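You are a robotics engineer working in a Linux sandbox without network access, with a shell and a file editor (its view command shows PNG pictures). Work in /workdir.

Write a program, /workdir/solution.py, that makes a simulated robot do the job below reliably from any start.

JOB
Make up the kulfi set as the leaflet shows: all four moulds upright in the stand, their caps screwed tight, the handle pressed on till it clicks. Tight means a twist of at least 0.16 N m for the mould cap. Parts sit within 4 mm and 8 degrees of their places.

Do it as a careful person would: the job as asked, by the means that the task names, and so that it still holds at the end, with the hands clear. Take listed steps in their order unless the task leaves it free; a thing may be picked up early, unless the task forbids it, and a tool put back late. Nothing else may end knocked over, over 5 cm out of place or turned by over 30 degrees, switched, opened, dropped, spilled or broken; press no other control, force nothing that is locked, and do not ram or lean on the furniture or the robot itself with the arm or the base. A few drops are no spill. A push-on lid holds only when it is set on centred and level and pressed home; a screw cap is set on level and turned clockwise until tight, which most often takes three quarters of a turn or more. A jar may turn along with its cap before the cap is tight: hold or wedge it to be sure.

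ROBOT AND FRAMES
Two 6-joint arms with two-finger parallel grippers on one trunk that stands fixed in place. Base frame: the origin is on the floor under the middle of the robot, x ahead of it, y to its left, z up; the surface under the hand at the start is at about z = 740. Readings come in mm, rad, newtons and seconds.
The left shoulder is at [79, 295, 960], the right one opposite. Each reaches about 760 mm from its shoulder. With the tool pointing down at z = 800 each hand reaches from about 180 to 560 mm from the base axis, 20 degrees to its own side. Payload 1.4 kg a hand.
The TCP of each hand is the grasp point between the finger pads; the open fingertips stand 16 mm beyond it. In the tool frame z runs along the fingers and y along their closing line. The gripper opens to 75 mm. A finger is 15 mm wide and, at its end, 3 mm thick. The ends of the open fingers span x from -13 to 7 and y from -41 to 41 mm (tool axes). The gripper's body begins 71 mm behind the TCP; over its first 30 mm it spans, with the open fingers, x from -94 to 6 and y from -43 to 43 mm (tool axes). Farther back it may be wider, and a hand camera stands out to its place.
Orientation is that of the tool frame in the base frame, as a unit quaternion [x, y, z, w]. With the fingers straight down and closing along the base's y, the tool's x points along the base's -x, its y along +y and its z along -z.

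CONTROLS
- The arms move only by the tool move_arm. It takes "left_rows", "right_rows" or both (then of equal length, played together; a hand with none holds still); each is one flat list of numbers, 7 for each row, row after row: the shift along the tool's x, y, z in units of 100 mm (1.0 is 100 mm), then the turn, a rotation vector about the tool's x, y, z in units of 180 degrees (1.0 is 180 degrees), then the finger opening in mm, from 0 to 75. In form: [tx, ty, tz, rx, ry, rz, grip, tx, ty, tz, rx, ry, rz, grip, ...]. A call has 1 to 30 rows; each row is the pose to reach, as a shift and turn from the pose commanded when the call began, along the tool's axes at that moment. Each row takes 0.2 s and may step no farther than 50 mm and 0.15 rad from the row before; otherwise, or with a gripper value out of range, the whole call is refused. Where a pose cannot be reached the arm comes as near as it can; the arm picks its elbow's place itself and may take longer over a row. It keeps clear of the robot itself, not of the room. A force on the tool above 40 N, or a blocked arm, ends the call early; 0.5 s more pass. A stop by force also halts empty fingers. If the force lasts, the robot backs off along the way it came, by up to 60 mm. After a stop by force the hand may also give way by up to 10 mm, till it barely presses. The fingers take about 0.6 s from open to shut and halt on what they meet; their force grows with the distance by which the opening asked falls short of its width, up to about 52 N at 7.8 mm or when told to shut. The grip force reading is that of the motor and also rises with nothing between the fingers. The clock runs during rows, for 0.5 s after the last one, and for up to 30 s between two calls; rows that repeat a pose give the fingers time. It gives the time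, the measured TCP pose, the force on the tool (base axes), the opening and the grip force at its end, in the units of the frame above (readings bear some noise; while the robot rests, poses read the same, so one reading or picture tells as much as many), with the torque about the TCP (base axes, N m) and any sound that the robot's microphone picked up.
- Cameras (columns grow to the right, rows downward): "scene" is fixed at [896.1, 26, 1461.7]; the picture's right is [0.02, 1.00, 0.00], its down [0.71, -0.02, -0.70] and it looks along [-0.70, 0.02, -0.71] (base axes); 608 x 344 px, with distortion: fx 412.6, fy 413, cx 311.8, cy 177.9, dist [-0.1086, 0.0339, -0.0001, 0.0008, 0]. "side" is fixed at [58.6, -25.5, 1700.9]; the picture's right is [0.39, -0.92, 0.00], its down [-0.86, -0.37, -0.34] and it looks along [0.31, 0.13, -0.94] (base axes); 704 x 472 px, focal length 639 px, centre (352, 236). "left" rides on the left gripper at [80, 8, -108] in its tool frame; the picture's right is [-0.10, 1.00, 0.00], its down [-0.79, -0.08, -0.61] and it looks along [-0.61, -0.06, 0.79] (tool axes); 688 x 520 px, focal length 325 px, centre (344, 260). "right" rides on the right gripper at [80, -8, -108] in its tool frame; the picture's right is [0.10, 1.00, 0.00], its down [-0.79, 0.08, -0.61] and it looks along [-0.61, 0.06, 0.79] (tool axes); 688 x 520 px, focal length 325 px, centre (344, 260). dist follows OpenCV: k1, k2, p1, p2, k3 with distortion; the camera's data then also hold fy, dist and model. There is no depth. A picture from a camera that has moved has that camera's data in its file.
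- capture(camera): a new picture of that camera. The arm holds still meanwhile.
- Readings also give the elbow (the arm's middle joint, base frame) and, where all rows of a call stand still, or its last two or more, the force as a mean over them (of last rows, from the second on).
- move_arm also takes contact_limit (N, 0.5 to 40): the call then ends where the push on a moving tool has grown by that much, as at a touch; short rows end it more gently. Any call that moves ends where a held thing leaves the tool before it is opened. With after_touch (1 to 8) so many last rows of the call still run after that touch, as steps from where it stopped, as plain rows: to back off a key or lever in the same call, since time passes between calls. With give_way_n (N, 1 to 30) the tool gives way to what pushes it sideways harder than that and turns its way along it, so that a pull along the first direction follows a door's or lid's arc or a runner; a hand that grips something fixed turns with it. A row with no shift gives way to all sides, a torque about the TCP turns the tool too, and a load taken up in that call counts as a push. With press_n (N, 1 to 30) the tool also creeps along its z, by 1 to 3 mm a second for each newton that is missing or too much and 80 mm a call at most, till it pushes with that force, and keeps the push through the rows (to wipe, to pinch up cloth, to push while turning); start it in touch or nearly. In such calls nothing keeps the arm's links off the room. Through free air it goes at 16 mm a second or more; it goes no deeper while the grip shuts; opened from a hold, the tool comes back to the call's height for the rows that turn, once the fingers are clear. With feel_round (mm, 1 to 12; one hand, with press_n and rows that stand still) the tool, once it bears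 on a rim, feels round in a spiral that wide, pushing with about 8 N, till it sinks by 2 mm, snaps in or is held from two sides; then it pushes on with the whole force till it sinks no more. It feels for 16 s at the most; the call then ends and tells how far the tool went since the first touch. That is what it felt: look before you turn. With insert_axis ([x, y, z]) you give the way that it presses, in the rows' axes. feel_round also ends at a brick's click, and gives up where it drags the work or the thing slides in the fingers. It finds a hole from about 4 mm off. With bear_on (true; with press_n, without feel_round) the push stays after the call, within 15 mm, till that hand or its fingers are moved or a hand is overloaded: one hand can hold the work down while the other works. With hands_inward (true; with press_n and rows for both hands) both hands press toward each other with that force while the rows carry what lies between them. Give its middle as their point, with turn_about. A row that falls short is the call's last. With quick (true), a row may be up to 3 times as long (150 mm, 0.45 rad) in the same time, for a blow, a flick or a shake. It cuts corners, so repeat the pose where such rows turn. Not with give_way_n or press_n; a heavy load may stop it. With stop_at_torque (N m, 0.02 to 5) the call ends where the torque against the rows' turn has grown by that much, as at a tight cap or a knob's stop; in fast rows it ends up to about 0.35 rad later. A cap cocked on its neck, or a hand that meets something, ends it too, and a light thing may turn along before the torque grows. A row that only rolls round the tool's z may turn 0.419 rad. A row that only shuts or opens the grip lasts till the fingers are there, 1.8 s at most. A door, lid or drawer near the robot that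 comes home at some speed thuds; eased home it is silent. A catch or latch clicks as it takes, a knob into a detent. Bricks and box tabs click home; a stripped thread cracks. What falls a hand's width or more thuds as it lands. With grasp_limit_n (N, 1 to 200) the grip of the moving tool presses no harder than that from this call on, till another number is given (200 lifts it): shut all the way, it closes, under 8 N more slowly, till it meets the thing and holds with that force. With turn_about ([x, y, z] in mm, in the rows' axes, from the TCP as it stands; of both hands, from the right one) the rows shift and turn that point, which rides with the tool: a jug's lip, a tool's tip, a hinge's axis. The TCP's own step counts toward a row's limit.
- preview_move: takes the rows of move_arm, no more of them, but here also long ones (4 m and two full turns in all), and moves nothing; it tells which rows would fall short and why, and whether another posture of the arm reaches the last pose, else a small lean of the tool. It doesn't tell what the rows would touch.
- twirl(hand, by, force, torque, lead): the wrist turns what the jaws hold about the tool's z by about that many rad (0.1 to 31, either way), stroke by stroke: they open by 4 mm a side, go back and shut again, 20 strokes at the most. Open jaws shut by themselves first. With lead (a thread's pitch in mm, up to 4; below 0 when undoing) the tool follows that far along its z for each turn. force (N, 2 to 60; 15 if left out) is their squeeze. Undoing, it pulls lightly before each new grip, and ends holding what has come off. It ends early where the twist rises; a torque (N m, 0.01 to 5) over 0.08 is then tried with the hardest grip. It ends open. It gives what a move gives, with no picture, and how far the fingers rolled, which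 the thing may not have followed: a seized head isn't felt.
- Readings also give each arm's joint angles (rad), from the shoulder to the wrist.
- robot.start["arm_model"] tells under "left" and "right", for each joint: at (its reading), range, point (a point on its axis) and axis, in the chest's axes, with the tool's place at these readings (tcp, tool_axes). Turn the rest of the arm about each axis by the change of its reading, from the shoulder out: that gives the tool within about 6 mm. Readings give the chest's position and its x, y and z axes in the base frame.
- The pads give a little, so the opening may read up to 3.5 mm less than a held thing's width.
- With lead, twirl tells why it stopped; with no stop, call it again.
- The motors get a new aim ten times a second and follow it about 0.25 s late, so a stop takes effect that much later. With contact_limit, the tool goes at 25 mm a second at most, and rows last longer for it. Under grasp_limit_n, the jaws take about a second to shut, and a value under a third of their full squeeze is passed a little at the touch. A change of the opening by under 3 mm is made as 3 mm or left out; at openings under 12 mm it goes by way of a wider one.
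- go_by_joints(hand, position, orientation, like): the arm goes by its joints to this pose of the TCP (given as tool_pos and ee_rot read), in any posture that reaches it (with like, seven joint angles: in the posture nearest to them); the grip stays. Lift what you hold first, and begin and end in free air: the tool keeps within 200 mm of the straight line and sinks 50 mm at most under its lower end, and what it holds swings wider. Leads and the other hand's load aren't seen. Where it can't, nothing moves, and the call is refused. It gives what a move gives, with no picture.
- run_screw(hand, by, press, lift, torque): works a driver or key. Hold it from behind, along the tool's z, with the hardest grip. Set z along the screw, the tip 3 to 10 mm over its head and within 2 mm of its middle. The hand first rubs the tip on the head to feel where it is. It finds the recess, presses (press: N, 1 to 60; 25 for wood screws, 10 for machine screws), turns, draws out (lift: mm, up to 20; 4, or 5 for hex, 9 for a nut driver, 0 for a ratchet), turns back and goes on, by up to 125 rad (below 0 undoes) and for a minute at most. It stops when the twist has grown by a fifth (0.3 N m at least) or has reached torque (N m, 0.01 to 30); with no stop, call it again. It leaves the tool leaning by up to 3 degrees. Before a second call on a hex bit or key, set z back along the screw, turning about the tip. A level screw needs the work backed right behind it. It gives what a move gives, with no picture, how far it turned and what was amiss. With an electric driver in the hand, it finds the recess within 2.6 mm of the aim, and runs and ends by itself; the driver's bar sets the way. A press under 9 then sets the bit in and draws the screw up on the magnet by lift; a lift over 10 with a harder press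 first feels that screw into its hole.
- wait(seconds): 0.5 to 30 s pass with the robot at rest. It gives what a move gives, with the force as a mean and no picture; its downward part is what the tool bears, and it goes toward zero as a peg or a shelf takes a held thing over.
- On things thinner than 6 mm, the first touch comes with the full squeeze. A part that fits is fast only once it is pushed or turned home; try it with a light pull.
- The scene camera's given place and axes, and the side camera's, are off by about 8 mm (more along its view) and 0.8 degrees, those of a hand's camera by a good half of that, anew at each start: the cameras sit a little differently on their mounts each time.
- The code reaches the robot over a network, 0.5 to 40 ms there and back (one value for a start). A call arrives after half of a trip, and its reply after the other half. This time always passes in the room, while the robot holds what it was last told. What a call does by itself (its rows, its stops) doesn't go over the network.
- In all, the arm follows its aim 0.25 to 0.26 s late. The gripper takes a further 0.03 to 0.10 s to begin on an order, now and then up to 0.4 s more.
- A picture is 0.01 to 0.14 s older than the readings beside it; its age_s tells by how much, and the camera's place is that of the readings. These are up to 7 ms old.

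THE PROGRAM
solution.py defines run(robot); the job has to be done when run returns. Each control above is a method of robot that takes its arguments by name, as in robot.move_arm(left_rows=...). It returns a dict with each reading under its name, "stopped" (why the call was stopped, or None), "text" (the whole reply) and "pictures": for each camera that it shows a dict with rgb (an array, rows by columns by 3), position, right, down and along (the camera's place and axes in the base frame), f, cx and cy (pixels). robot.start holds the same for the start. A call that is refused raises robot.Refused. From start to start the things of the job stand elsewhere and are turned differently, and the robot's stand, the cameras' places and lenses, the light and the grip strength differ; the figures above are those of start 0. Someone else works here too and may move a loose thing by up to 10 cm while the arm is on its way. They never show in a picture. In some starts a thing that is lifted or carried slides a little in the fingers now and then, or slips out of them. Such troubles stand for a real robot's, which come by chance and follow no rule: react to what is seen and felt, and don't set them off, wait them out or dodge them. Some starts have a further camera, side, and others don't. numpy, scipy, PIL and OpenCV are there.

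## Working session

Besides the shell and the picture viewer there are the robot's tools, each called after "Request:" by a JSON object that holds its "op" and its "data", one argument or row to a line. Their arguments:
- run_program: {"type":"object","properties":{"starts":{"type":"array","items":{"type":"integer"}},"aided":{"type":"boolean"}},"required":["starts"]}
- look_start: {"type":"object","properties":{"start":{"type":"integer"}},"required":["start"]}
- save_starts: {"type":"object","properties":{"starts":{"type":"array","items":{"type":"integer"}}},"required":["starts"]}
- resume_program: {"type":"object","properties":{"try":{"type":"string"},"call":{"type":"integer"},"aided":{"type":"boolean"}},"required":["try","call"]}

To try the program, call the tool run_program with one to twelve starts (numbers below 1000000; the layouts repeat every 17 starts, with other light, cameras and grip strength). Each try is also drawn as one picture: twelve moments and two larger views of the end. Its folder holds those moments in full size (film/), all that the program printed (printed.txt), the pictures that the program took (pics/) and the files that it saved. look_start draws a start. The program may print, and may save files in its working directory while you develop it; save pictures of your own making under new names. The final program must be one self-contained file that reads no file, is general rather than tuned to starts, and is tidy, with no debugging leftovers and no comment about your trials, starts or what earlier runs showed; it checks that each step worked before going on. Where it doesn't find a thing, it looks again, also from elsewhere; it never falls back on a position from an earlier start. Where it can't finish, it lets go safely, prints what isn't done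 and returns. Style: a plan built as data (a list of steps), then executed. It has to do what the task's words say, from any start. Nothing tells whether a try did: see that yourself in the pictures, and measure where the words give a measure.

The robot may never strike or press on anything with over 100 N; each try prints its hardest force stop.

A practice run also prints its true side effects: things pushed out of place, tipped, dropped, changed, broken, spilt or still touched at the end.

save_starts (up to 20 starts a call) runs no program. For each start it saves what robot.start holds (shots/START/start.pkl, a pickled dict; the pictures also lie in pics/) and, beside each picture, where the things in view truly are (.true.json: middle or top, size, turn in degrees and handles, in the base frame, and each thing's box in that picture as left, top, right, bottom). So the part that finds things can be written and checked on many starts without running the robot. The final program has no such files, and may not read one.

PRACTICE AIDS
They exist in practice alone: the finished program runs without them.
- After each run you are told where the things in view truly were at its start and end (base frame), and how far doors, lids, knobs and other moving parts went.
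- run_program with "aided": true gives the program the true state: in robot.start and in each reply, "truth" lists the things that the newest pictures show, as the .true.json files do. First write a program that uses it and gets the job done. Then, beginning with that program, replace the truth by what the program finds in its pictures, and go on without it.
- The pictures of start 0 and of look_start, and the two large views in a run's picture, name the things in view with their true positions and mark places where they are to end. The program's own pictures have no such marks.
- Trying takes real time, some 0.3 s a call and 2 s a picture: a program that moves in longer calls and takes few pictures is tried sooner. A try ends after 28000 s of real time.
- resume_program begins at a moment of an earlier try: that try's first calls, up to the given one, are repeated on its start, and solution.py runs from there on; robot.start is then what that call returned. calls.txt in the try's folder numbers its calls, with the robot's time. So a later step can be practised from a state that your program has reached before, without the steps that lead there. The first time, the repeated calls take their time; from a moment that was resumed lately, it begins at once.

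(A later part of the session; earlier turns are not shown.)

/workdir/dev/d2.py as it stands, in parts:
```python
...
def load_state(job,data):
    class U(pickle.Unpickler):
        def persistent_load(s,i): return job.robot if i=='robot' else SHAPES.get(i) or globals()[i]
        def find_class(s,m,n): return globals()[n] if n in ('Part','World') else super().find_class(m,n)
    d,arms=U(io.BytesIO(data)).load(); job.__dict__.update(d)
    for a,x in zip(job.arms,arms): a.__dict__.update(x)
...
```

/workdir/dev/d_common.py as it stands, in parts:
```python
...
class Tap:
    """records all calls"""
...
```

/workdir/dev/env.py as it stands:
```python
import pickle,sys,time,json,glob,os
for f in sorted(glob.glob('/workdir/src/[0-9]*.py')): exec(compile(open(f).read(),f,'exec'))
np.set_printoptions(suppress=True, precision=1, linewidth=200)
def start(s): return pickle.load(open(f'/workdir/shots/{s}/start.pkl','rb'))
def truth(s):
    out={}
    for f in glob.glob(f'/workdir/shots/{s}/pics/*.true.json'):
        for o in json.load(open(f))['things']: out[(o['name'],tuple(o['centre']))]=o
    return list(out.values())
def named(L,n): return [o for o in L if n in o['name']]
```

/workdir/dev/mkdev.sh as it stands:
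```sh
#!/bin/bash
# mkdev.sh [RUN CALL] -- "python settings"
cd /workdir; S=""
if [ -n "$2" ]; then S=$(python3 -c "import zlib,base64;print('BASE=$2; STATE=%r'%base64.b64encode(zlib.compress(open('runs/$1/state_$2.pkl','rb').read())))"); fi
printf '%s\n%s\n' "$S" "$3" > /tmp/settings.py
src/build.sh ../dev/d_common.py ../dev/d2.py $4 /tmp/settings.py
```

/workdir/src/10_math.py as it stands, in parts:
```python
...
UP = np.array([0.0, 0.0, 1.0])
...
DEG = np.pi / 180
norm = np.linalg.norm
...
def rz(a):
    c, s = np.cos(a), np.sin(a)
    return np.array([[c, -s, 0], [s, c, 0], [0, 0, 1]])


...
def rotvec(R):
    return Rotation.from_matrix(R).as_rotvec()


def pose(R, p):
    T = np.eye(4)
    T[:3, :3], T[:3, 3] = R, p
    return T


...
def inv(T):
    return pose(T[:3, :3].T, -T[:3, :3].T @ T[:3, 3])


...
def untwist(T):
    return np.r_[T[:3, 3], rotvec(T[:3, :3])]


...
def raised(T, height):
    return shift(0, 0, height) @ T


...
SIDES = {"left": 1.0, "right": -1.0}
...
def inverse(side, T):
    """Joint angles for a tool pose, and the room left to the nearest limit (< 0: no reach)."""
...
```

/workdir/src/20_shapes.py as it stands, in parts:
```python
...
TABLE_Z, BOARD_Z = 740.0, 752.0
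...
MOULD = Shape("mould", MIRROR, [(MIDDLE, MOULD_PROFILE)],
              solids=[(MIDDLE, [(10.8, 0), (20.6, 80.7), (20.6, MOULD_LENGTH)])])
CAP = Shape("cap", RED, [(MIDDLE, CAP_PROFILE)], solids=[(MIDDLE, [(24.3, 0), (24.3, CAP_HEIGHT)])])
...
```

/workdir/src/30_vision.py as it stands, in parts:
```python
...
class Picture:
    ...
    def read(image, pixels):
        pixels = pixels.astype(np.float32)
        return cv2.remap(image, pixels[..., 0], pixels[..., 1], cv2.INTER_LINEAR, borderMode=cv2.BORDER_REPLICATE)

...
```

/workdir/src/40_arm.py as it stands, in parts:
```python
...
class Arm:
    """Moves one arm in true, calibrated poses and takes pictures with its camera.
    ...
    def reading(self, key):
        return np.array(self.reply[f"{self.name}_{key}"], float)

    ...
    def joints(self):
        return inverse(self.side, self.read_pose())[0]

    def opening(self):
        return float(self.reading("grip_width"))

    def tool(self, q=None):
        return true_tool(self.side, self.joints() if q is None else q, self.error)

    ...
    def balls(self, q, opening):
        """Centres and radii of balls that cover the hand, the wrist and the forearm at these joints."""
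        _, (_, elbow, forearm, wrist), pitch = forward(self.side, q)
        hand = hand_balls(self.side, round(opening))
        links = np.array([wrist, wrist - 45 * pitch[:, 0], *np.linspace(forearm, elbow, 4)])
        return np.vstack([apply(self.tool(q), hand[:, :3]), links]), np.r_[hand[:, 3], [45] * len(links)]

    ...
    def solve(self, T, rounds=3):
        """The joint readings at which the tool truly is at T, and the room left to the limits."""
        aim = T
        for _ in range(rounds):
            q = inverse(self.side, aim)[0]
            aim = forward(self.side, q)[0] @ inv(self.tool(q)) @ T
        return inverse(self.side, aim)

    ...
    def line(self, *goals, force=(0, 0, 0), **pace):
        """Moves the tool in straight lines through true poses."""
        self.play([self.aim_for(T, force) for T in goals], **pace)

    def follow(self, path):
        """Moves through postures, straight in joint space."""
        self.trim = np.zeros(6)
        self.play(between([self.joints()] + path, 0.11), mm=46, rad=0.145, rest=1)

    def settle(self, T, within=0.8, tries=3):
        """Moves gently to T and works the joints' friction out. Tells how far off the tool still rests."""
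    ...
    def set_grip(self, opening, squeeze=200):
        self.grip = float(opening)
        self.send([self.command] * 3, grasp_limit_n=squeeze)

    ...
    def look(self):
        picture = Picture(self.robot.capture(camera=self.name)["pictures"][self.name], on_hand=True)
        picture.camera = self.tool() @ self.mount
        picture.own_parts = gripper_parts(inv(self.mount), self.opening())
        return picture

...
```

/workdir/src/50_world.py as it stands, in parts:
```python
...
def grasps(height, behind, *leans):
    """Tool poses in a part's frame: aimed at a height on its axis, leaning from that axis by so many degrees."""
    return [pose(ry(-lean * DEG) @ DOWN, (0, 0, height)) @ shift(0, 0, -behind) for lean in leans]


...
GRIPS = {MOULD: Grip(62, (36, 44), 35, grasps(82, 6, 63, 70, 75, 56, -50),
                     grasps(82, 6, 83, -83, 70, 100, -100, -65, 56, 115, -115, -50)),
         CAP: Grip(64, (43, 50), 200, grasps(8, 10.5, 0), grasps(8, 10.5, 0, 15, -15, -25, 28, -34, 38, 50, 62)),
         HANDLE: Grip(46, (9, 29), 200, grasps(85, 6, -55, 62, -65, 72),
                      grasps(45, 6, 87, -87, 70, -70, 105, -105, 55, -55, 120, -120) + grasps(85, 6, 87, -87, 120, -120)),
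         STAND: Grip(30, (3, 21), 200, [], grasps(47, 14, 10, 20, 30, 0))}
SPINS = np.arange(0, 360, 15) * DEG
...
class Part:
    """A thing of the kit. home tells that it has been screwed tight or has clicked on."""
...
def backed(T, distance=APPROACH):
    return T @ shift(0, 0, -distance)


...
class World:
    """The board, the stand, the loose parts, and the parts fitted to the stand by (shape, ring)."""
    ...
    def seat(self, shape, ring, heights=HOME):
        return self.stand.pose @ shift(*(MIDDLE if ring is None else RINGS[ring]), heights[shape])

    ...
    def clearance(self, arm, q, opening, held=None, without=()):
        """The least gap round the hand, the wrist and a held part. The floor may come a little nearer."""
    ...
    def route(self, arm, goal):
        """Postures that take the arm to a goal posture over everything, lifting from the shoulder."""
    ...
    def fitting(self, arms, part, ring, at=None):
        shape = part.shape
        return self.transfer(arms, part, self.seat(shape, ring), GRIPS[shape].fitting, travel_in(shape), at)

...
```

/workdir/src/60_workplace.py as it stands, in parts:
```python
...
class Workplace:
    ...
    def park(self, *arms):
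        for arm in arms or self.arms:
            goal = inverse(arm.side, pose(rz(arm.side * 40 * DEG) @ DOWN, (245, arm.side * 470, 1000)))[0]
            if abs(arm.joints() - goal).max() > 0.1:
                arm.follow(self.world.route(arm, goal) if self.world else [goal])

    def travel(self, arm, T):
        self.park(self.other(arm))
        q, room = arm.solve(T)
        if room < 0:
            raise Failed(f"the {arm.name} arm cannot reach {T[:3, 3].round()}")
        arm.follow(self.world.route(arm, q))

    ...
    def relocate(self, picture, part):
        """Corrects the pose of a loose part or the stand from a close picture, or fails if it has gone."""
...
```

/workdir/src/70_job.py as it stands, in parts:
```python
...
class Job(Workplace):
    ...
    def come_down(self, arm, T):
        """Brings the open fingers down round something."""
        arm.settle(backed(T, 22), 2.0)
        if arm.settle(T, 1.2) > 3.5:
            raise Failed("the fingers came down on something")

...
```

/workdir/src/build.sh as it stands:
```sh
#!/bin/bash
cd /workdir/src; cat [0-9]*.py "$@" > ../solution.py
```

```bash
cd /workdir && cat dev/dry.py dev/replay.py; cat > dev/hold.py <<'EOF'
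exec(open('/workdir/dev/env.py').read())
class R: start=start(0); Refused=Exception
arms=[Arm(R,n) for n in SIDES]
def gap(a,qa,oa,b,qb,ob):
    (p,r),(s,t)=a.balls(qa,oa),b.balls(qb,ob); return (norm(p[:,None]-s,axis=2)-r[:,None]-t).min()
def study(xy,turn,board=(365,55)):
    w=World(pose(np.eye(3),(*board,BOARD_Z)),pose(rz(turn*DEG),(*xy,BOARD_Z)))
    for sh in (MOULD,CAP):
        for r in range(4): w.fitted[sh,r]=Part(sh,w.seat(sh,r))
    for ring in range(4):
        res=[]
        for h,s in (arms,arms[::-1]):
            sp=np.arange(0,360,10)*DEG; SQ=[]
            for a in sp:
                T=w.seat(CAP,ring)@pose(rz(a),np.zeros(3))@GRIPS[CAP].fitting[0]; q,room=s.solve(T,1); SQ.append(q if room>.09 else None)
            for lean in (-58,-64,-70):
                for spin in SPINS:
                    T=w.seat(MOULD,ring)@pose(rz(spin),np.zeros(3))@grasps(68,5,lean)[0]
                    risk=w.risk(h,[T,backed(T,40)],52,[w.fitted[MOULD,ring],w.fitted[CAP,ring],w.stand])
                    if risk==np.inf: continue
                    qh=h.solve(T,1)[0]
                    g=np.array([gap(h,qh,36,s,q,56) if q is not None else -99 for q in SQ])
                    out=[]
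                    for m in (0,6,12):
                        ok=np.r_[g,g]>m; best=0;n=0
                        for o in ok: n=n+1 if o else 0; best=max(best,n)
                        out.append((best-1)*10)
                    res.append((out[1],out,h.name,lean,round(np.degrees(np.arctan2(-T[1,2],-T[0,2]))),round(risk,2),round(g.max())))
        res.sort(key=lambda r:-r[0]); print(xy,turn,'ring',ring,w.seat(MOULD,ring)[:2,3])
        for l in (-58,-64,-70): print('     ',[r[1:] for r in res if r[3]==l][:3])
study((369,16),0); study((355,0),30)
EOF
python3 dev/hold.py 2>&1 | sed 's/np.float64//g'
```

```text
# offline planning with true positions
exec(open('/workdir/dev/env.py').read())
def world_of(k,off=(0,0)):
    T=truth(k); o=np.r_[off,0]
    w=World(shift(np.r_[named(T,'board')[0]['centre'][:2],752]+o),shift(np.r_[named(T,'kulfi stand')[0]['centre'][:2],752]+o))
    for t in T:
        c=np.array(t['centre'])+o
        if t['name']=='kulfi mould': w.loose.append(Part(MOULD,lying(MOULD,c[:2],0)))
        if t['name']=='mould cap':
            P=lying(CAP,c[:2],0,c[2]-8); p=np.r_[c[:2],752]; out=unit([w.beyond_board(p+s)-w.beyond_board(p) for s in np.eye(3)])
            w.loose.append(Part(CAP,nudge(P,np.r_[0,0,0,t['tilt']*DEG*np.cross(UP,out)],CAP.centre)))
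    return w,named(T,'handle')[0]
class Dry(Job):
    def take(s,part,plan):
        h=plan(); assert h; print(' ',part.shape.name,part.middle()[:2].round().astype(int),h.arm.name[0],round(angle(-h.pick[:3,2],part.pose[:3,2])/DEG),'%.1f'%h.cost,end='')
        if part in s.world.loose: s.world.loose.remove(part)
        s.part=part; return h.arm
    def lift(s,a): pass
    def put_down(s,arm,spots): spot=spots[0]; s.world.loose.append(Part(s.part.shape,spot)); print(' ->',apply(spot,s.part.shape.centre)[:2].round().astype(int),end='')
if __name__=='__main__':
  for k in map(int,sys.argv[1:]):
    class R: start=start(k)
    j=Dry(R); w,h=world_of(k); j.world=w; t=time.time()
    p=Picture(R.start['pictures']['scene'],False); b=w.board.pose
    ev=p.from_above(p.colours[ORANGE],763)*(norm(MAP-h['centre'][:2],axis=2)<75); sc,xy,turn=search(ev,HANDLE,RESTING[HANDLE][0],np.arange(0,360,10)*DEG,1)[0]
    w.loose.append(Part(HANDLE,lying(HANDLE,h['centre'][:2],turn,h['centre'][2]-11.5)))
    print(k,'board',b[:2,3],'spare',spare_reach(j.arms,w.stand.pose).round(),'handle',h['centre'],round(turn/DEG),len(w.loose))
    try:
        if spare_reach(j.arms,w.stand.pose)<=0:
            pl=w.work_places(j.arms)[0]; way=w.in_the_way(pl); print('   stand to',pl[:2,3],norm(pl[:2,3]-w.stand.pose[:2,3]).round(),spare_reach(j.arms,pl).round(),[p.shape.name for p in way])
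            for p in way: print(j.set_aside(p,shunned=pl))
            hh=w.transfer(j.arms,w.stand,pl,GRIPS[STAND].carrying); print('   carry',hh and (hh.arm.name,round(hh.cost,2))); w.move(w.stand,pl)
        for ring in sorted(range(4),key=lambda r:-norm(w.seat(MOULD,r)[:3,3]-arm_base(1))): j.fetch(MOULD,ring); w.fitted[MOULD,ring]=Part(MOULD,w.seat(MOULD,ring)); print(end=';')
        for ring in range(4): j.fetch(CAP,ring); w.fitted[CAP,ring]=Part(CAP,w.seat(CAP,ring)); print(' screw',j.screw_stance(ring)[0].name[0],end=';')
        j.fetch(HANDLE,None); print(end=';')
    except Failed as e: print('  FAILED',e,[(p.shape.name,p.middle()) for p in w.loose])
    print('   time',round(time.time()-t))
# offline replay of a logged run: Replay(run,start) acts as the robot, returning the logged replies in order
exec(open('/workdir/dev/env.py').read()); exec(open('/workdir/dev/d_common.py').read())
class Replay:
    class Refused(Exception): pass
    def __init__(s,run,start_): s.L=pickle.load(open(f'/workdir/runs/{run}/log.pkl','rb')); s.i=0; s.start=start_
    def __getattr__(s,name):
        def f(**k):
            n,kk,r=s.L[s.i]; assert n==name,(s.i,n,name); s.i+=1; return r
        return f
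def overlay(p,bodies,out=None,zoom=1):
    im=cv2.resize(p.rgb,None,fx=zoom,fy=zoom,interpolation=cv2.INTER_CUBIC); scene=in_view(p,bodies)
    for i,(sh,T,wt) in enumerate(scene):
        if wt:
            for u in p.edges(scene,i)['pixels']: cv2.circle(im,tuple(int(round(v)) for v in (u+.5)*zoom-.5),0 if zoom<2 else 1,(255,255,0),-1)
    if out: cv2.imwrite(out,im[...,::-1])
    return im
def crop(p,bodies,point,half=70,zoom=3):
    u=p.project(apply(inv(p.camera),point)); im=np.pad(overlay(p,bodies,zoom=zoom),((400*zoom,)*2,(400*zoom,)*2,(0,0))); x,y=((np.clip(u,-300,p.size+300)+400)*zoom).astype(int)
    return im[y-half*zoom:y+half*zoom,x-half*zoom:x+half*zoom]
def sheet(ims,cols,out='/tmp/m1.png'):
    ims=list(ims)+[ims[0]*0]*(-len(ims)%cols); cv2.imwrite(out,np.vstack([np.hstack(ims[i:i+cols]) for i in range(0,len(ims),cols)])[...,::-1])
(369, 16) 0 ring 0 [407.2  54.2]
      [([20, -10, -10], 'left', -58, 60, (2.65), 3), ([30, -10, -10], 'left', -58, 75, 0.0, 3), ([20, -10, -10], 'left', -58, 90, (0.99), 2)]
      [([30, -10, -10], 'left', -64, 75, 0.0, 4)]
      [([30, 10, 0], 'left', -70, 75, (0.07), 12)]
(369, 16) 0 ring 1 [330.8  54.2]
      [([30, -10, -10], 'left', -58, 75, (0.0), 3)]
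      [([60, -10, -10], 'left', -64, 75, 0.0, 5)]
      [([80, 30, 0], 'left', -70, 75, (0.08), 13)]
(369, 16) 0 ring 2 [330.8 -22.2]
      [([30, -10, -10], 'right', -58, -75, (0.06), 3)]
      [([60, -10, -10], 'right', -64, -75, (0.07), 5)]
      [([80, 30, 0], 'right', -70, -75, (0.11), 13)]
(369, 16) 0 ring 3 [407.2 -22.2]
      [([40, -10, -10], 'right', -58, -75, 0.0, 3), ([20, -10, -10], 'right', -58, -60, (2.04), 3)]
      [([70, -10, -10], 'right', -64, -75, 0.0, 5)]
      [([70, 30, 0], 'right', -70, -75, (0.09), 13)]
(355, 0) 30 ring 0 [369.   52.2]
      [([10, -10, -10], 'left', -58, 60, (0.13), 3), ([30, -10, -10], 'left', -58, 75, 0.0, 3)]
      [([50, 0, -10], 'left', -64, 60, (0.53), 7), ([60, -10, -10], 'left', -64, 75, 0.0, 5)]
      [([80, 30, 0], 'left', -70, 75, (0.08), 13)]
(355, 0) 30 ring 1 [302.8  14. ]
      []
      []
      []
(355, 0) 30 ring 2 [341.  -52.2]
      [([30, -10, -10], 'right', -58, -75, 0.0, 3), ([10, -10, -10], 'right', -58, -60, (0.0), 3)]
      [([50, 0, -10], 'right', -64, -60, (0.12), 7), ([60, -10, -10], 'right', -64, -75, 0.0, 5)]
      [([80, 30, 0], 'right', -70, -75, (0.08), 13), ([60, 30, 0], 'right', -70, -60, (0.61), 12)]
(355, 0) 30 ring 3 [407.2 -14. ]
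      [([40, -10, -10], 'right', -58, -75, (0.0), 3), ([20, -10, -10], 'right', -58, -60, (1.86), 3)]
      [([70, -10, -10], 'right', -64, -75, 0.0, 5)]
      [([80, 30, 0], 'right', -70, -75, (0.08), 13)]
```

View /workdir/runs/026_start0/film/05_461s.png

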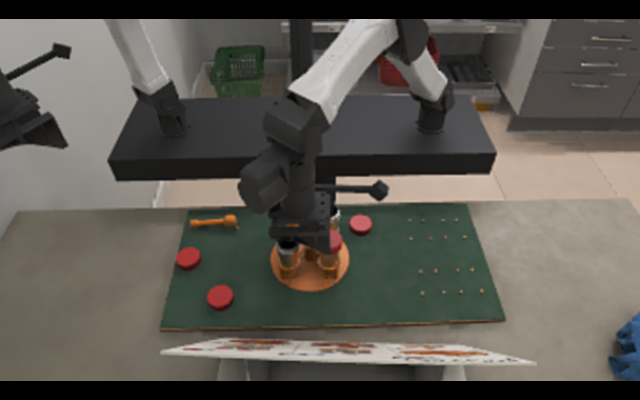

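```bash
cd /workdir
cat > dev/hold.py <<'EOF'
exec(open('/workdir/dev/env.py').read())
class R: start=start(0); Refused=Exception
arms=[Arm(R,n) for n in SIDES]
def gap(a,qa,oa,b,qb,ob):
    (p,r),(s,t)=a.balls(qa,oa),b.balls(qb,ob); return (norm(p[:,None]-s,axis=2)-r[:,None]-t).min()
def study(xy,turn,board=(365,55)):
    w=World(pose(np.eye(3),(*board,BOARD_Z)),pose(rz(turn*DEG),(*xy,BOARD_Z)))
    for sh in (MOULD,CAP):
        for r in range(4): w.fitted[sh,r]=Part(sh,w.seat(sh,r))
    for ring in range(4):
        res=[]; own=[w.fitted[MOULD,ring],w.fitted[CAP,ring]]
        for h,s in (arms,arms[::-1]):
            H=[]
            for lean in (-62,-68):
                for spin in SPINS:
                    T=w.seat(MOULD,ring)@pose(rz(spin),np.zeros(3))@grasps(69,6,lean)[0]
                    risk=w.risk(h,[T,backed(T,40)],52,own+[w.stand])
                    if risk<1.5: H.append((lean,T,risk))
            if not H: continue
            for sl,ht,bh in ((0,8,10.5),(-12,8,10),(-20,9,9),(-28,10,9),(35,9,7),(45,9,7)):
                sp=np.arange(0,360,10)*DEG; SQ=[]
                for a in sp:
                    T=w.seat(CAP,ring)@pose(rz(a),np.zeros(3))@grasps(ht,bh,sl)[0]; q,room=s.solve(T,1); SQ.append(q if room>.09 and w.clearance(s,q,56,without=own)>4 else None)
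                for lean,T,risk in H:
                    qh=h.solve(T,1)[0]
                    g=np.array([gap(h,qh,36,s,q,56) if q is not None else -99 for q in SQ])
                    out=[]
                    for m in (6,12,20):
                        ok=np.r_[g,g]>m; best=0;n=0
                        for o in ok: n=n+1 if o else 0; best=max(best,n)
                        out.append((best-1)*10)
                    res.append((out[1],sl,lean,out,h.name[0],round(np.degrees(np.arctan2(-T[1,2],-T[0,2]))),round(risk,2),round(g.max())))
        res.sort(key=lambda r:-r[0]); print(xy,turn,'ring',ring,w.seat(MOULD,ring)[:2,3])
        for sl in (0,-12,-20,-28,35,45): print('     ',sl,[[r[2:] for r in res if r[1:3]==(sl,l)][:1] for l in (-62,-68)])
if __name__=='__main__':
    study((369,16),0); study((400,0),10,(380,0))
    print([ (k,named(truth(k),'kulfi stand')[0]['yaw'],named(truth(k),'kulfi stand')[0]['centre'][:2]) for k in range(17)])
EOF
python3 dev/hold.py 2>&1 | sed 's/np.float64//g'
```

```text
(369, 16) 0 ring 0 [407.2  54.2]
      0 [[(-62, [-10, -10, -10], 'l', 75, 0.0, 3)], [(-68, [0, -10, -10], 'l', 75, (0.03), 9)]]
      -12 [[(-62, [-10, -10, -10], 'l', 75, 0.0, 3)], [(-68, [0, -10, -10], 'l', 75, (0.03), 9)]]
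      -20 [[(-62, [-10, -10, -10], 'l', 75, 0.0, 4)], [(-68, [0, -10, -10], 'l', 75, (0.03), 6)]]
      -28 [[(-62, [-10, -10, -10], 'l', 75, 0.0, -99)], [(-68, [-10, -10, -10], 'l', 75, (0.03), -99)]]
      35 [[(-62, [10, -10, -10], 'l', 75, 0.0, 8)], [(-68, [30, -10, -10], 'l', 75, (0.03), 10)]]
      45 [[(-62, [10, -10, -10], 'l', 75, 0.0, 7)], [(-68, [30, -10, -10], 'l', 75, (0.03), 8)]]
(369, 16) 0 ring 1 [330.8  54.2]
      0 [[(-62, [-10, -10, -10], 'l', 75, 0.0, 5)], [(-68, [20, -10, -10], 'l', 75, (0.03), 10)]]
      -12 [[(-62, [-10, -10, -10], 'l', 75, 0.0, 5)], [(-68, [10, -10, -10], 'l', 75, (0.03), 9)]]
      -20 [[(-62, [-10, -10, -10], 'l', 75, 0.0, 4)], [(-68, [20, -10, -10], 'l', 75, (0.03), 7)]]
      -28 [[(-62, [-10, -10, -10], 'l', 75, 0.0, 4)], [(-68, [0, -10, -10], 'l', 75, (0.03), 6)]]
      35 [[(-62, [10, -10, -10], 'l', 75, 0.0, 8)], [(-68, [30, -10, -10], 'l', 75, (0.03), 10)]]
      45 [[(-62, [10, -10, -10], 'l', 75, 0.0, 7)], [(-68, [30, -10, -10], 'l', 75, (0.03), 8)]]
(369, 16) 0 ring 2 [330.8 -22.2]
      0 [[(-62, [-10, -10, -10], 'r', -75, (0.05), 5)], [(-68, [20, -10, -10], 'r', -75, (0.08), 10)]]
      -12 [[(-62, [-10, -10, -10], 'r', -75, (0.05), 5)], [(-68, [20, -10, -10], 'r', -75, (0.08), 9)]]
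      -20 [[(-62, [-10, -10, -10], 'r', -75, (0.05), 4)], [(-68, [20, -10, -10], 'r', -75, (0.08), 7)]]
      -28 [[(-62, [-10, -10, -10], 'r', -75, (0.05), 4)], [(-68, [0, -10, -10], 'r', -75, (0.08), 6)]]
      35 [[(-62, [10, -10, -10], 'r', -75, (0.05), 8)], [(-68, [30, -10, -10], 'r', -75, (0.08), 10)]]
      45 [[(-62, [10, -10, -10], 'r', -75, (0.05), 7)], [(-68, [30, -10, -10], 'r', -75, (0.08), 8)]]
(369, 16) 0 ring 3 [407.2 -22.2]
      0 [[(-62, [-10, -10, -10], 'r', -75, 0.0, 5)], [(-68, [20, -10, -10], 'r', -75, (0.03), 10)]]
      -12 [[(-62, [-10, -10, -10], 'r', -75, 0.0, 3)], [(-68, [0, -10, -10], 'r', -75, (0.03), 9)]]
      -20 [[(-62, [-10, -10, -10], 'r', -75, 0.0, 5)], [(-68, [0, -10, -10], 'r', -75, (0.03), 7)]]
      -28 [[(-62, [-10, -10, -10], 'r', -75, 0.0, -99)], [(-68, [-10, -10, -10], 'r', -75, (0.03), -99)]]
      35 [[(-62, [10, -10, -10], 'r', -75, 0.0, 8)], [(-68, [30, -10, -10], 'r', -75, (0.03), 10)]]
      45 [[(-62, [10, -10, -10], 'r', -75, 0.0, 7)], [(-68, [30, -10, -10], 'r', -75, (0.03), 8)]]
(400, 0) 10 ring 0 [431.   44.2]
      0 [[(-62, [-10, -10, -10], 'l', 70, (0.03), 4)], [(-68, [-10, -10, -10], 'l', 85, (0.49), 5)]]
      -12 [[(-62, [-10, -10, -10], 'l', 70, (0.03), 4)], [(-68, [0, -10, -10], 'l', 85, (0.49), 8)]]
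      -20 [[(-62, [-10, -10, -10], 'l', 70, (0.03), 2)], [(-68, [0, -10, -10], 'l', 85, (0.49), 7)]]
      -28 [[(-62, [-10, -10, -10], 'l', 70, (0.03), 5)], [(-68, [0, -10, -10], 'l', 85, (0.49), 10)]]
      35 [[(-62, [20, -10, -10], 'l', 70, (0.03), 10)], [(-68, [30, -10, -10], 'l', 85, (0.49), 10)]]
      45 [[(-62, [0, -10, -10], 'l', 70, (0.03), 9)], [(-68, [30, -10, -10], 'l', 85, (0.49), 8)]]
(400, 0) 10 ring 1 [355.8  31. ]
      0 [[], []]
      -12 [[], []]
      -20 [[], []]
      -28 [[], []]
      35 [[], []]
      45 [[], []]
(400, 0) 10 ring 2 [369.  -44.2]
      0 [[(-62, [-10, -10, -10], 'r', -80, (0.04), 5)], [(-68, [20, -10, -10], 'r', -80, (0.06), 11)]]
      -12 [[(-62, [-10, -10, -10], 'r', -80, (0.04), 4)], [(-68, [0, -10, -10], 'r', -80, (0.06), 7)]]
      -20 [[(-62, [-10, -10, -10], 'r', -80, (0.04), 4)], [(-68, [0, -10, -10], 'r', -80, (0.06), 8)]]
      -28 [[(-62, [-10, -10, -10], 'r', -80, (0.04), 4)], [(-68, [10, -10, -10], 'r', -80, (0.06), 7)]]
      35 [[(-62, [20, -10, -10], 'r', -80, (0.04), 10)], [(-68, [40, -10, -10], 'r', -80, (0.06), 10)]]
      45 [[(-62, [0, -10, -10], 'r', -80, (0.04), 9)], [(-68, [40, -10, -10], 'r', -80, (0.06), 10)]]
(400, 0) 10 ring 3 [444.2 -31. ]
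      0 [[(-62, [-10, -10, -10], 'r', -80, (0.02), 5)], [(-68, [0, -10, -10], 'r', -80, (0.03), 7)]]
      -12 [[(-62, [-10, -10, -10], 'r', -80, (0.02), 4)], [(-68, [0, -10, -10], 'r', -80, (0.03), 7)]]
      -20 [[(-62, [0, -10, -10], 'r', -80, (0.02), 7)], [(-68, [0, -10, -10], 'r', -80, (0.03), 9)]]
      -28 [[(-62, [-10, -10, -10], 'r', -80, (0.02), -99)], [(-68, [-10, -10, -10], 'r', -80, (0.03), -99)]]
      35 [[(-62, [20, -10, -10], 'r', -80, (0.02), 10)], [(-68, [40, -10, -10], 'r', -80, (0.03), 10)]]
      45 [[(-62, [0, -10, -10], 'r', -80, (0.02), 9)], [(-68, [40, -10, -10], 'r', -80, (0.03), 10)]]
[(0, -90.0, [415.0, 55.0]), (1, -90.0, [515.0, 105.0]), (2, -90.0, [415.0, 55.0]), (3, -90.0, [415.0, 105.0]), (4, -90.0, [515.0, 105.0]), (5, -90.0, [515.0, 55.0]), (6, -90.0, [465.0, 55.0]), (7, -90.0, [465.0, 5.0]), (8, -90.0, [415.0, 105.0]), (9, -90.0, [465.0, 105.0]), (10, -90.0, [365.0, 55.0]), (11, -90.0, [465.0, -45.0]), (12, -90.0, [515.0, 5.0]), (13, -90.0, [415.0, 5.0]), (14, -90.0, [515.0, 5.0]), (15, -90.0, [465.0, 55.0]), (16, -90.0, [365.0, -45.0])]
```

```bash
cd /workdir && cat > dev/hold2.py <<'EOF'
exec(open('/workdir/dev/hold.py').read().split('def study')[0])
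def gaps(a,qa,oa,b,qb,ob):
    (p,r),(s,t)=a.balls(qa,oa),b.balls(qb,ob); G=norm(p[:,None]-s,axis=2)-r[:,None]-t
    fa,fb=(r==0),(t==0); tip=G[fa][:,fb].min(); G[np.ix_(fa,fb)]=99
    return tip,G.min()
w=World(pose(np.eye(3),(365,55,BOARD_Z)),pose(np.eye(3),(369,16,BOARD_Z)))
for sh in (MOULD,CAP):
    for r in range(4): w.fitted[sh,r]=Part(sh,w.seat(sh,r))
h,s=arms
for ring in (0,1):
  own=[w.fitted[MOULD,ring],w.fitted[CAP,ring]]
  for lift in (0,25):
    for lean in (-62,-68):
        T=pose(rz(75*DEG+np.pi),w.seat(MOULD,ring)[:3,3])@grasps(69,6,lean)[0]
        if T[1,2]>0: T=pose(rz(75*DEG),w.seat(MOULD,ring)[:3,3])@grasps(69,6,lean)[0]
        qh,room=h.solve(T,1); print('ring',ring,'lift',lift,'lean',lean,'holder',np.degrees(qh),room.round(2),T[:3,2])
        for sl,ht,bh in ((0,8,10.5),(-20,9,9),(35,9,7)):
            row=[]
            for a in np.arange(0,360,15):
                U=raised(w.seat(CAP,ring),lift)@pose(rz(a*DEG),np.zeros(3))@grasps(ht,bh,sl)[0]; q,room=s.solve(U,1)
                if room>.09:
                    g=gaps(h,qh,36,s,q,56)
                    if g[1]>-5: row.append(f'{a}:{g[0]:.0f}/{g[1]:.0f}/{w.clearance(s,q,56,without=own):.0f}')
            print('   ',sl,*row)
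EOF
python3 dev/hold2.py
```

```text
ring 0 lift 0 lean -62 holder [11.4 53.  96.  37.9 28.  82.3] 0.45 [-0.2 -0.9 -0.5]
    0 300:3/21/18 315:4/16/13
    -20 150:4/1/4 165:2/12/9 285:4/17/9 300:2/24/4 315:3/32/4
    35 0:7/-5/19 45:1/0/18 60:5/8/14 75:10/19/15 90:5/19/19 105:1/8/19 120:3/0/20 345:10/-3/19
ring 0 lift 0 lean -68 holder [10.9 56.7 94.  39.5 22.1 79.1] 0.35 [-0.2 -0.9 -0.4]
    0 150:7/4/18 300:4/27/18 315:5/26/13
    -20 135:5/-4/4 150:7/7/4 165:6/19/9 285:6/31/9 300:4/38/4 315:3/42/4
    35 0:10/4/19 15:4/0/15 30:3/1/14 45:3/13/18 60:7/22/14 75:10/32/15 90:7/30/19 105:3/20/19 120:3/10/20 135:4/0/18 330:7/5/20 345:11/9/19
ring 0 lift 25 lean -62 holder [11.4 53.  96.  37.9 28.  82.3] 0.45 [-0.2 -0.9 -0.5]
    0 300:22/26/27
    -20 165:23/-1/25 285:25/36/25 300:23/42/26
    35 30:20/-4/28 45:23/9/33 60:27/16/28 75:30/26/25 90:27/25/23 105:23/16/25 120:20/9/26
ring 0 lift 25 lean -68 holder [10.9 56.7 94.  39.5 22.1 79.1] 0.35 [-0.2 -0.9 -0.4]
    0 150:27/0/27 300:27/36/27
    -20 150:28/1/26 165:27/7/25 285:30/49/25 300:27/47/26
    35 0:25/9/23 15:23/6/25 30:24/10/28 45:27/21/33 60:29/30/28 75:32/40/25 90:29/37/23 105:27/28/25 120:24/18/26 330:25/1/26 345:29/6/25
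ring 1 lift 0 lean -62 holder [ 14.   42.  120.5  19.3  27.8  87.9] 0.45 [-0.2 -0.9 -0.5]
    0 0:7/-2/20 165:9/-2/19 300:3/21/13 315:4/16/13 330:5/8/13 345:9/1/17
    -20 150:4/1/23 165:2/12/20 300:2/24/4 315:3/32/4 330:2/36/4
    35 0:7/-5/19 45:1/0/18 60:5/8/20 75:10/19/19 90:5/19/19 105:1/8/15 120:3/0/14 345:10/-3/19
ring 1 lift 0 lean -68 holder [ 13.4  46.  119.2  18.8  21.8  85.8] 0.35 [-0.2 -0.9 -0.4]
    0 0:7/9/20 15:4/3/19 150:7/4/22 165:11/9/19 300:4/27/13 315:5/26/13 330:5/17/13 345:11/11/17
    -20 135:5/-2/28 150:7/7/23 165:6/19/20 300:4/38/4 315:3/42/4 330:4/38/4
    35 0:10/4/19 15:4/0/15 30:3/1/14 45:3/13/18 60:7/22/20 75:10/32/19 90:7/30/19 105:3/20/15 120:3/10/14 135:4/0/18 150:10/1/14 315:4/-1/24 330:7/5/20 345:11/9/19
ring 1 lift 25 lean -62 holder [ 14.   42.  120.5  19.3  27.8  87.9] 0.45 [-0.2 -0.9 -0.5]
    0 300:22/26/26 315:23/15/29 330:22/1/26
    -20 165:23/-1/25 300:23/42/23 315:20/39/24 330:20/25/23
    35 30:20/-4/28 45:23/9/29 60:27/16/26 75:30/26/25 90:27/25/23 105:23/16/25 120:20/9/28 135:19/-4/33
ring 1 lift 25 lean -68 holder [ 13.4  46.  119.2  18.8  21.8  85.8] 0.35 [-0.2 -0.9 -0.4]
    0 0:27/5/25 15:27/-2/25 150:27/0/27 165:28/5/25 300:27/36/26 315:27/22/29 330:26/10/26 345:28/5/24
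    -20 135:25/-5/31 150:28/1/27 165:27/7/25 300:27/47/23 315:25/44/24 330:24/31/23
    35 0:25/9/23 15:23/6/25 30:24/10/28 45:27/21/29 60:29/30/26 75:32/40/25 90:29/37/23 105:27/28/25 120:24/18/28 135:23/8/33 150:25/7/28 330:25/1/26 345:29/6/25
```

```bash
cd /workdir && cat > dev/d3.py <<'EOF'
def run(robot):
    robot=Tap(robot); job=_Job(robot); L,R=job.arms
    for a in job.arms: a.error=np.zeros(20)
    def gaps(a,qa,oa,b,qb,ob):
        (p,r),(s,t)=a.balls(qa,oa),b.balls(qb,ob); G=norm(p[:,None]-s,axis=2)-r[:,None]-t
        fa,fb=(r==0),(t==0); tip=G[fa][:,fb].min(); G[np.ix_(fa,fb)]=99
        return round(tip,1),round(G.min(),1)
    job.park(); base=np.array([380,30,850.])
    T=pose(rz(75*DEG),base)@grasps(69,6,-65)[0]
    if T[1,2]>0: T=pose(rz(255*DEG),base)@grasps(69,6,-65)[0]
    L.grip=36; L.follow([L.solve(T)[0]]); L.settle(T); R.grip=48
    for sl,spin in ((35,75),(35,105),(35,135),(35,45),(0,300),(0,330)):
        U=pose(rz(spin*DEG),base+85.5*UP)@grasps(9,7,sl)[0]
        try: R.follow([R.solve(raised(U,70))[0]])
        except Failed as e: print('F',e)
        aims=[raised(U,h) for h in np.arange(58,-2,-2.)-14]
        steps=[untwist(inv(R.command)@A) for A in aims]
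        r=robot.preview_move(right_rows=[float(v) for s in steps for v in (*s[:3]/100,*s[3:]/np.pi,R.grip)])
        print(sl,spin,r['text'][:700]); print([(i+1,*gaps(L,L.joints(),36,R,inverse(-1,A)[0],48)) for i,A in enumerate(aims)][::2])
EOF
dev/mkdev.sh "" "" "" ../dev/d3.py
```

```text
(no output)
```

Request:
{"op": "run_program", "data": {
  "starts": [0],
  "aided": true
}}

```text
start 0: the program ran to its end; ended at 36 s after 18 calls; force stops 0; side effects: none; picture: runs/027_start0/film.png
truly, at the start (base frame, mm): kulfi mould middle [298.0, 245.0, 768.0], turned -90.0 degrees; kulfi mould middle [298.0, 320.0, 768.0], turned -90.0 degrees; kulfi mould middle [433.0, 245.0, 768.0], turned -90.0 degrees; kulfi mould middle [433.0, 320.0, 768.0], turned -90.0 degrees; mould cap middle [282.0, 121.0, 760.0], turned 65.0 degrees; mould cap middle [363.0, -234.0, 760.0], turned -110.0 degrees; mould cap middle [456.0, -157.0, 760.0], turned 74.0 degrees; mould cap middle [289.0, -102.0, 760.0], turned 138.0 degrees; stand handle middle [266.0, -197.0, 763.0], turned -87.0 degrees; green kit board middle [365.0, 55.0, 750.0], turned -90.0 degrees; kulfi stand middle [415.0, 55.0, 779.0], turned -90.0 degrees; kulfi set leaflet middle [640.0, 60.0, 873.0], turned -94.0 degrees
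truly, at the end (base frame, mm): kulfi mould middle [298.0, 245.0, 768.0], turned -90.0 degrees; kulfi mould middle [298.0, 320.0, 768.0], turned -90.0 degrees; kulfi mould middle [433.0, 245.0, 768.0], turned -90.0 degrees; kulfi mould middle [433.0, 320.0, 768.0], turned -90.0 degrees; mould cap middle [282.0, 121.0, 760.0], turned 65.0 degrees; mould cap middle [363.0, -234.0, 760.0], turned -110.0 degrees; mould cap middle [456.0, -157.0, 760.0], turned 74.0 degrees; mould cap middle [289.0, -102.0, 760.0], turned 138.0 degrees; stand handle middle [266.0, -197.0, 763.0], turned -87.0 degrees; kulfi stand middle [415.0, 55.0, 779.0], turned -90.0 degrees; green kit board middle [365.0, 55.0, 750.0], turned -90.0 degrees; kulfi set leaflet middle [640.0, 60.0, 873.0], turned -94.0 degrees
nd 0.105 rad)
F the right arm stopped: out of reach
    >> 16 right hand would fall short: row 1, 2, 3, 4, 5, 6, 7, 8, 9, 10, 11, 12, 13, 14, 15, 16, 17 (row 1: joint 4 at its end (1 is at the shoulder); short by 34.0 mm and 0.82 rad; another posture of the arm reaches the last pose)
0 300 right hand would fall short: row 1, 2, 3, 4, 5, 6, 7, 8, 9, 10, 11, 12, 13, 14, 15, 16, 17 (row 1: joint 4 at its end (1 is at the shoulder); short by 34.0 mm and 0.82 rad; another posture of the arm reaches the last pose)
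[(1, np.float64(42.4), np.float64(30.7)), (3, np.float64(38.7), np.float64(30.7)), (5, np.float64(35.0), np.float64(30.7)), (7, np.float64(31.3), np.float64(30.9)), (9, np.float64(27.8), np.float64(30.8)), (11, np.float64(24.4), np.float64(30.9)), (13, np.float64(21.2), np.float64(30.1)), (15, np.float64(17.6), np.float64(29.6)), (17, np.float64(14.0), np.float64(28.4)), (19, np.float64(10.6), np.float64(26.6)), (21, np.float64(7.8), np.float64(25.0)), (23, np.float64(4.8), np.float64(23.7)), (25, np.float64(1.4), np.float64(22.5)), (27, np.float64(2.8), np.float64(21.6)), (29, np.float64(2.4), np.float64(20.9))]
    >> 17 right hand out of reach, approached as far as the arm can: row 2 (row 2: joint 4 at its end (1 is at the shoulder); short by 4.0 mm and 0.105 rad)
F the right arm stopped: out of reach
    >> 18 right hand would fall short: row 1, 2, 3, 4, 5, 6, 7, 8, 9, 10, 11, 12, 13, 14, 15, 16, 17, 18, 19, 20, 21, 22, 23, 24, 25, 26, 27, 28 (row 1: joint 4 at its end (1 is at the shoulder); short by 33.0 mm and 0.401 rad; another posture of the arm reaches the last pose)
0 330 right hand would fall short: row 1, 2, 3, 4, 5, 6, 7, 8, 9, 10, 11, 12, 13, 14, 15, 16, 17, 18, 19, 20, 21, 22, 23, 24, 25, 26, 27, 28 (row 1: joint 4 at its end (1 is at the shoulder); short by 33.0 mm and 0.401 rad; another posture of the arm reaches the last pose)
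[(1, np.float64(40.4), np.float64(13.9)), (3, np.float64(37.6), np.float64(12.3)), (5, np.float64(34.3), np.float64(11.0)), (7, np.float64(30.9), np.float64(10.0)), (9, np.float64(27.6), np.float64(9.3)), (11, np.float64(24.2), np.float64(9.1)), (13, np.float64(20.8), np.float64(9.3)), (15, np.float64(17.3), np.float64(10.2)), (17, np.float64(13.6), np.float64(11.3)), (19, np.float64(10.1), np.float64(11.2)), (21, np.float64(7.2), np.float64(11.6)), (23, np.float64(5.7), np.float64(12.2)), (25, np.float64(3.6), np.float64(13.2)), (27, np.float64(3.1), np.float64(14.5)), (29, np.float64(2.8), np.float64(16.1))]
```

```bash
cd /workdir && sed 's/np.float64//g' runs/027_start0/printed.txt | grep -v '>>' | cut -c1-520 | head -14
```

```text
35 75 every row is in reach
[(1, (49.4), (35.3)), (3, (45.6), (34.6)), (5, (41.9), (34.3)), (7, (38.3), (33.7)), (9, (34.7), (32.8)), (11, (31.2), (31.3)), (13, (27.6), (29.8)), (15, (23.8), (28.5)), (17, (20.1), (27.6)), (19, (16.6), (26.8)), (21, (13.3), (25.4)), (23, (9.8), (24.3)), (25, (6.0), (23.6)), (27, (2.4), (23.3)), (29, (2.8), (23.3))]
35 105 every row is in reach
[(1, (43.9), (26.0)), (3, (40.5), (25.3)), (5, (36.7), (24.8)), (7, (33.0), (24.0)), (9, (29.4), (22.9)), (11, (25.8), (21.8)), (13, (22.4), (19.9)), (15, (19.3), (18.3)), (17, (15.5), (17.1)), (19, (11.7), (16.3)), (21, (8.2), (14.9)), (23, (5.5), (13.5)), (25, (3.1), (12.6)), (27, (1.9), (12.1)), (29, (1.4), (12.1))]
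F the right arm stopped: out of reach
35 135 right hand would fall short: row 1, 2, 3, 4, 5, 6, 7, 8, 9, 10, 11, 12, 13, 14, 15, 16, 17, 18, 19, 20, 21, 22, 23, 24, 25, 26, 27, 28, 29, 30 (row 1: joint 4 at its end (1 is at the shoulder); short by 30.0 mm and 0.367 rad; no clear posture reaches the last pose from here; it does with the tool turned by [0.14, -0.157, -0.157] rad about the base axes)
[(1, (40.2), (12.7)), (3, (36.8), (11.1)), (5, (33.4), (9.4)), (7, (29.9), (6.9)), (9, (26.5), (4.8)), (11, (23.2), (3.4)), (13, (19.9), (2.6)), (15, (16.2), (1.2)), (17, (12.8), (-1.1)), (19, (9.8), (-2.8)), (21, (7.8), (-3.6)), (23, (6.1), (-4.3)), (25, (5.1), (-6.5)), (27, (4.7), (-7.7)), (29, (1.5), (-7.7))]
35 45 every row is in reach
[(1, (43.8), (18.6)), (3, (40.4), (17.7)), (5, (36.6), (17.2)), (7, (32.9), (16.9)), (9, (29.2), (15.5)), (11, (25.7), (14.6)), (13, (22.3), (13.6)), (15, (19.1), (11.7)), (17, (15.2), (10.2)), (19, (11.5), (9.2)), (21, (8.0), (8.7)), (23, (5.3), (7.3)), (25, (3.0), (6.1)), (27, (1.9), (5.5)), (29, (1.2), (5.5))]
F the right arm stopped: out of reach
0 300 right hand would fall short: row 1, 2, 3, 4, 5, 6, 7, 8, 9, 10, 11, 12, 13, 14, 15, 16, 17 (row 1: joint 4 at its end (1 is at the shoulder); short by 34.0 mm and 0.82 rad; another posture of the arm reaches the last pose)
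[(1, (42.4), (30.7)), (3, (38.7), (30.7)), (5, (35.0), (30.7)), (7, (31.3), (30.9)), (9, (27.8), (30.8)), (11, (24.4), (30.9)), (13, (21.2), (30.1)), (15, (17.6), (29.6)), (17, (14.0), (28.4)), (19, (10.6), (26.6)), (21, (7.8), (25.0)), (23, (4.8), (23.7)), (25, (1.4), (22.5)), (27, (2.8), (21.6)), (29, (2.4), (20.9))]
F the right arm stopped: out of reach
0 330 right hand would fall short: row 1, 2, 3, 4, 5, 6, 7, 8, 9, 10, 11, 12, 13, 14, 15, 16, 17, 18, 19, 20, 21, 22, 23, 24, 25, 26, 27, 28 (row 1: joint 4 at its end (1 is at the shoulder); short by 33.0 mm and 0.401 rad; another posture of the arm reaches the last pose)
```

View /workdir/runs/027_start0/film.png

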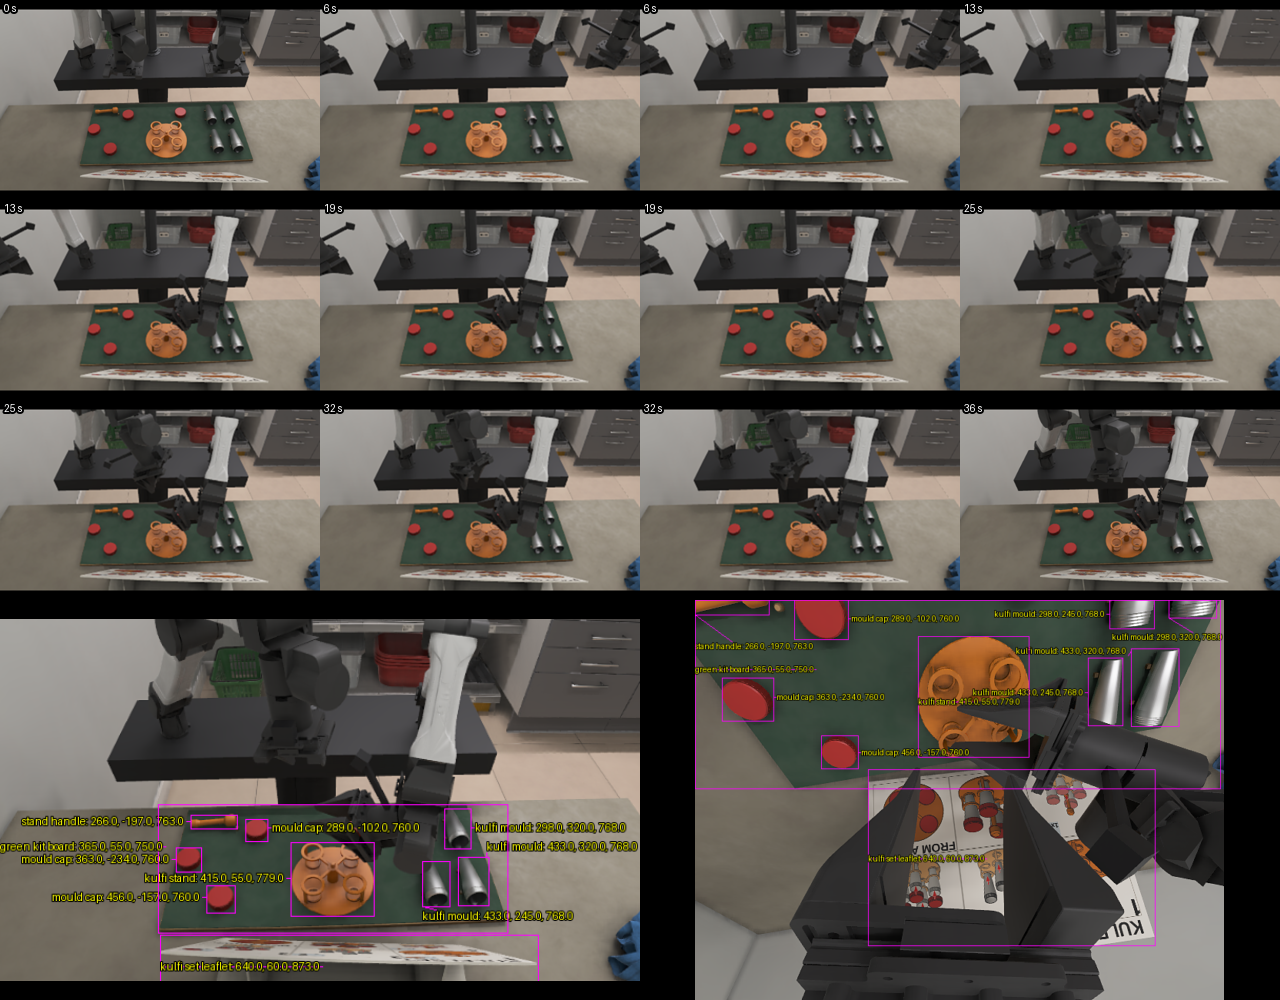

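```bash
cd /workdir && cat > dev/d3.py <<'EOF'
def run(robot):
    robot=Tap(robot); job=_Job(robot); load_state(job,zlib.decompress(base64.b64decode(STATE))); H,S=job.arms; w=job.world; ring=0
    def near(n,p): return min(robot.truth[n],key=lambda o:norm(np.array(o['centre'])-p))
    def st(tag):
        robot.capture(camera='scene'); p=w.seat(CAP,ring)[:3,3]; C=near('mould cap',p); M=near('kulfi mould',p)
        print(tag,'cap',C['centre'],C['tilt'],C['yaw'],'mould',M['centre'],M['tilt'],M['yaw'],'rel',(M['yaw']-C['yaw'])%360,robot.truth['kulfi stand'][0]['centre'])
    hold=lambda: pose(rz(75*DEG),w.seat(MOULD,ring)[:3,3])@grasps(69,6,-66)[0]
    if hold()[1,2]>0: hold=lambda: pose(rz(255*DEG),w.seat(MOULD,ring)[:3,3])@grasps(69,6,-66)[0]
    H.grip=56; job.travel(H,backed(hold())); job.relocate(job.look(H),w.stand); job.come_down(H,hold()); H.set_grip(0); print('holder',H.opening(),H.tool()[:3,3],hold()[:3,3]); st('held')
    at=lambda a,up=2: pose(rz((75+a)*DEG),w.seat(CAP,ring)[:3,3]+up*UP)@grasps(11,8,33)[0]
    S.grip=58; S.follow(w.route(S,S.solve(backed(at(32),60))[0])); job.look(S); job.come_down(S,at(32))
    for n in range(11):
        S.set_grip(0); out=[]
        for a in (16,0,-16,-32):
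            S.line(at(a),rad=.1); r=S.reply; e=rotvec(S.tool()[:3,:3]@at(a)[:3,:3].T)[2]/DEG
            out.append(f"{r['right_wrist_torque'][2]:.2f}/{r['left_wrist_torque'][2]:.2f}({e:.1f})")
            if r['right_wrist_torque'][2]>1.6: break
        print(n,'g',S.opening(),*out,'F',S.reading('ft_force'),H.reading('ft_force'),'pos',S.tool()[:3,3]-at(a)[:3,3])
        S.set_grip(58); S.line(at(0),at(32),rest=1); print('    back',S.reading('wrist_torque')[2],S.tool()[:3,3]-at(32)[:3,3])
        if n in (0,3) or n>=6: st('   ')
    pickle.dump(robot.log,open('log.pkl','wb'))
EOF
dev/mkdev.sh 026_start0 209 "" ../dev/d3.py
```

```text
(no output)
```

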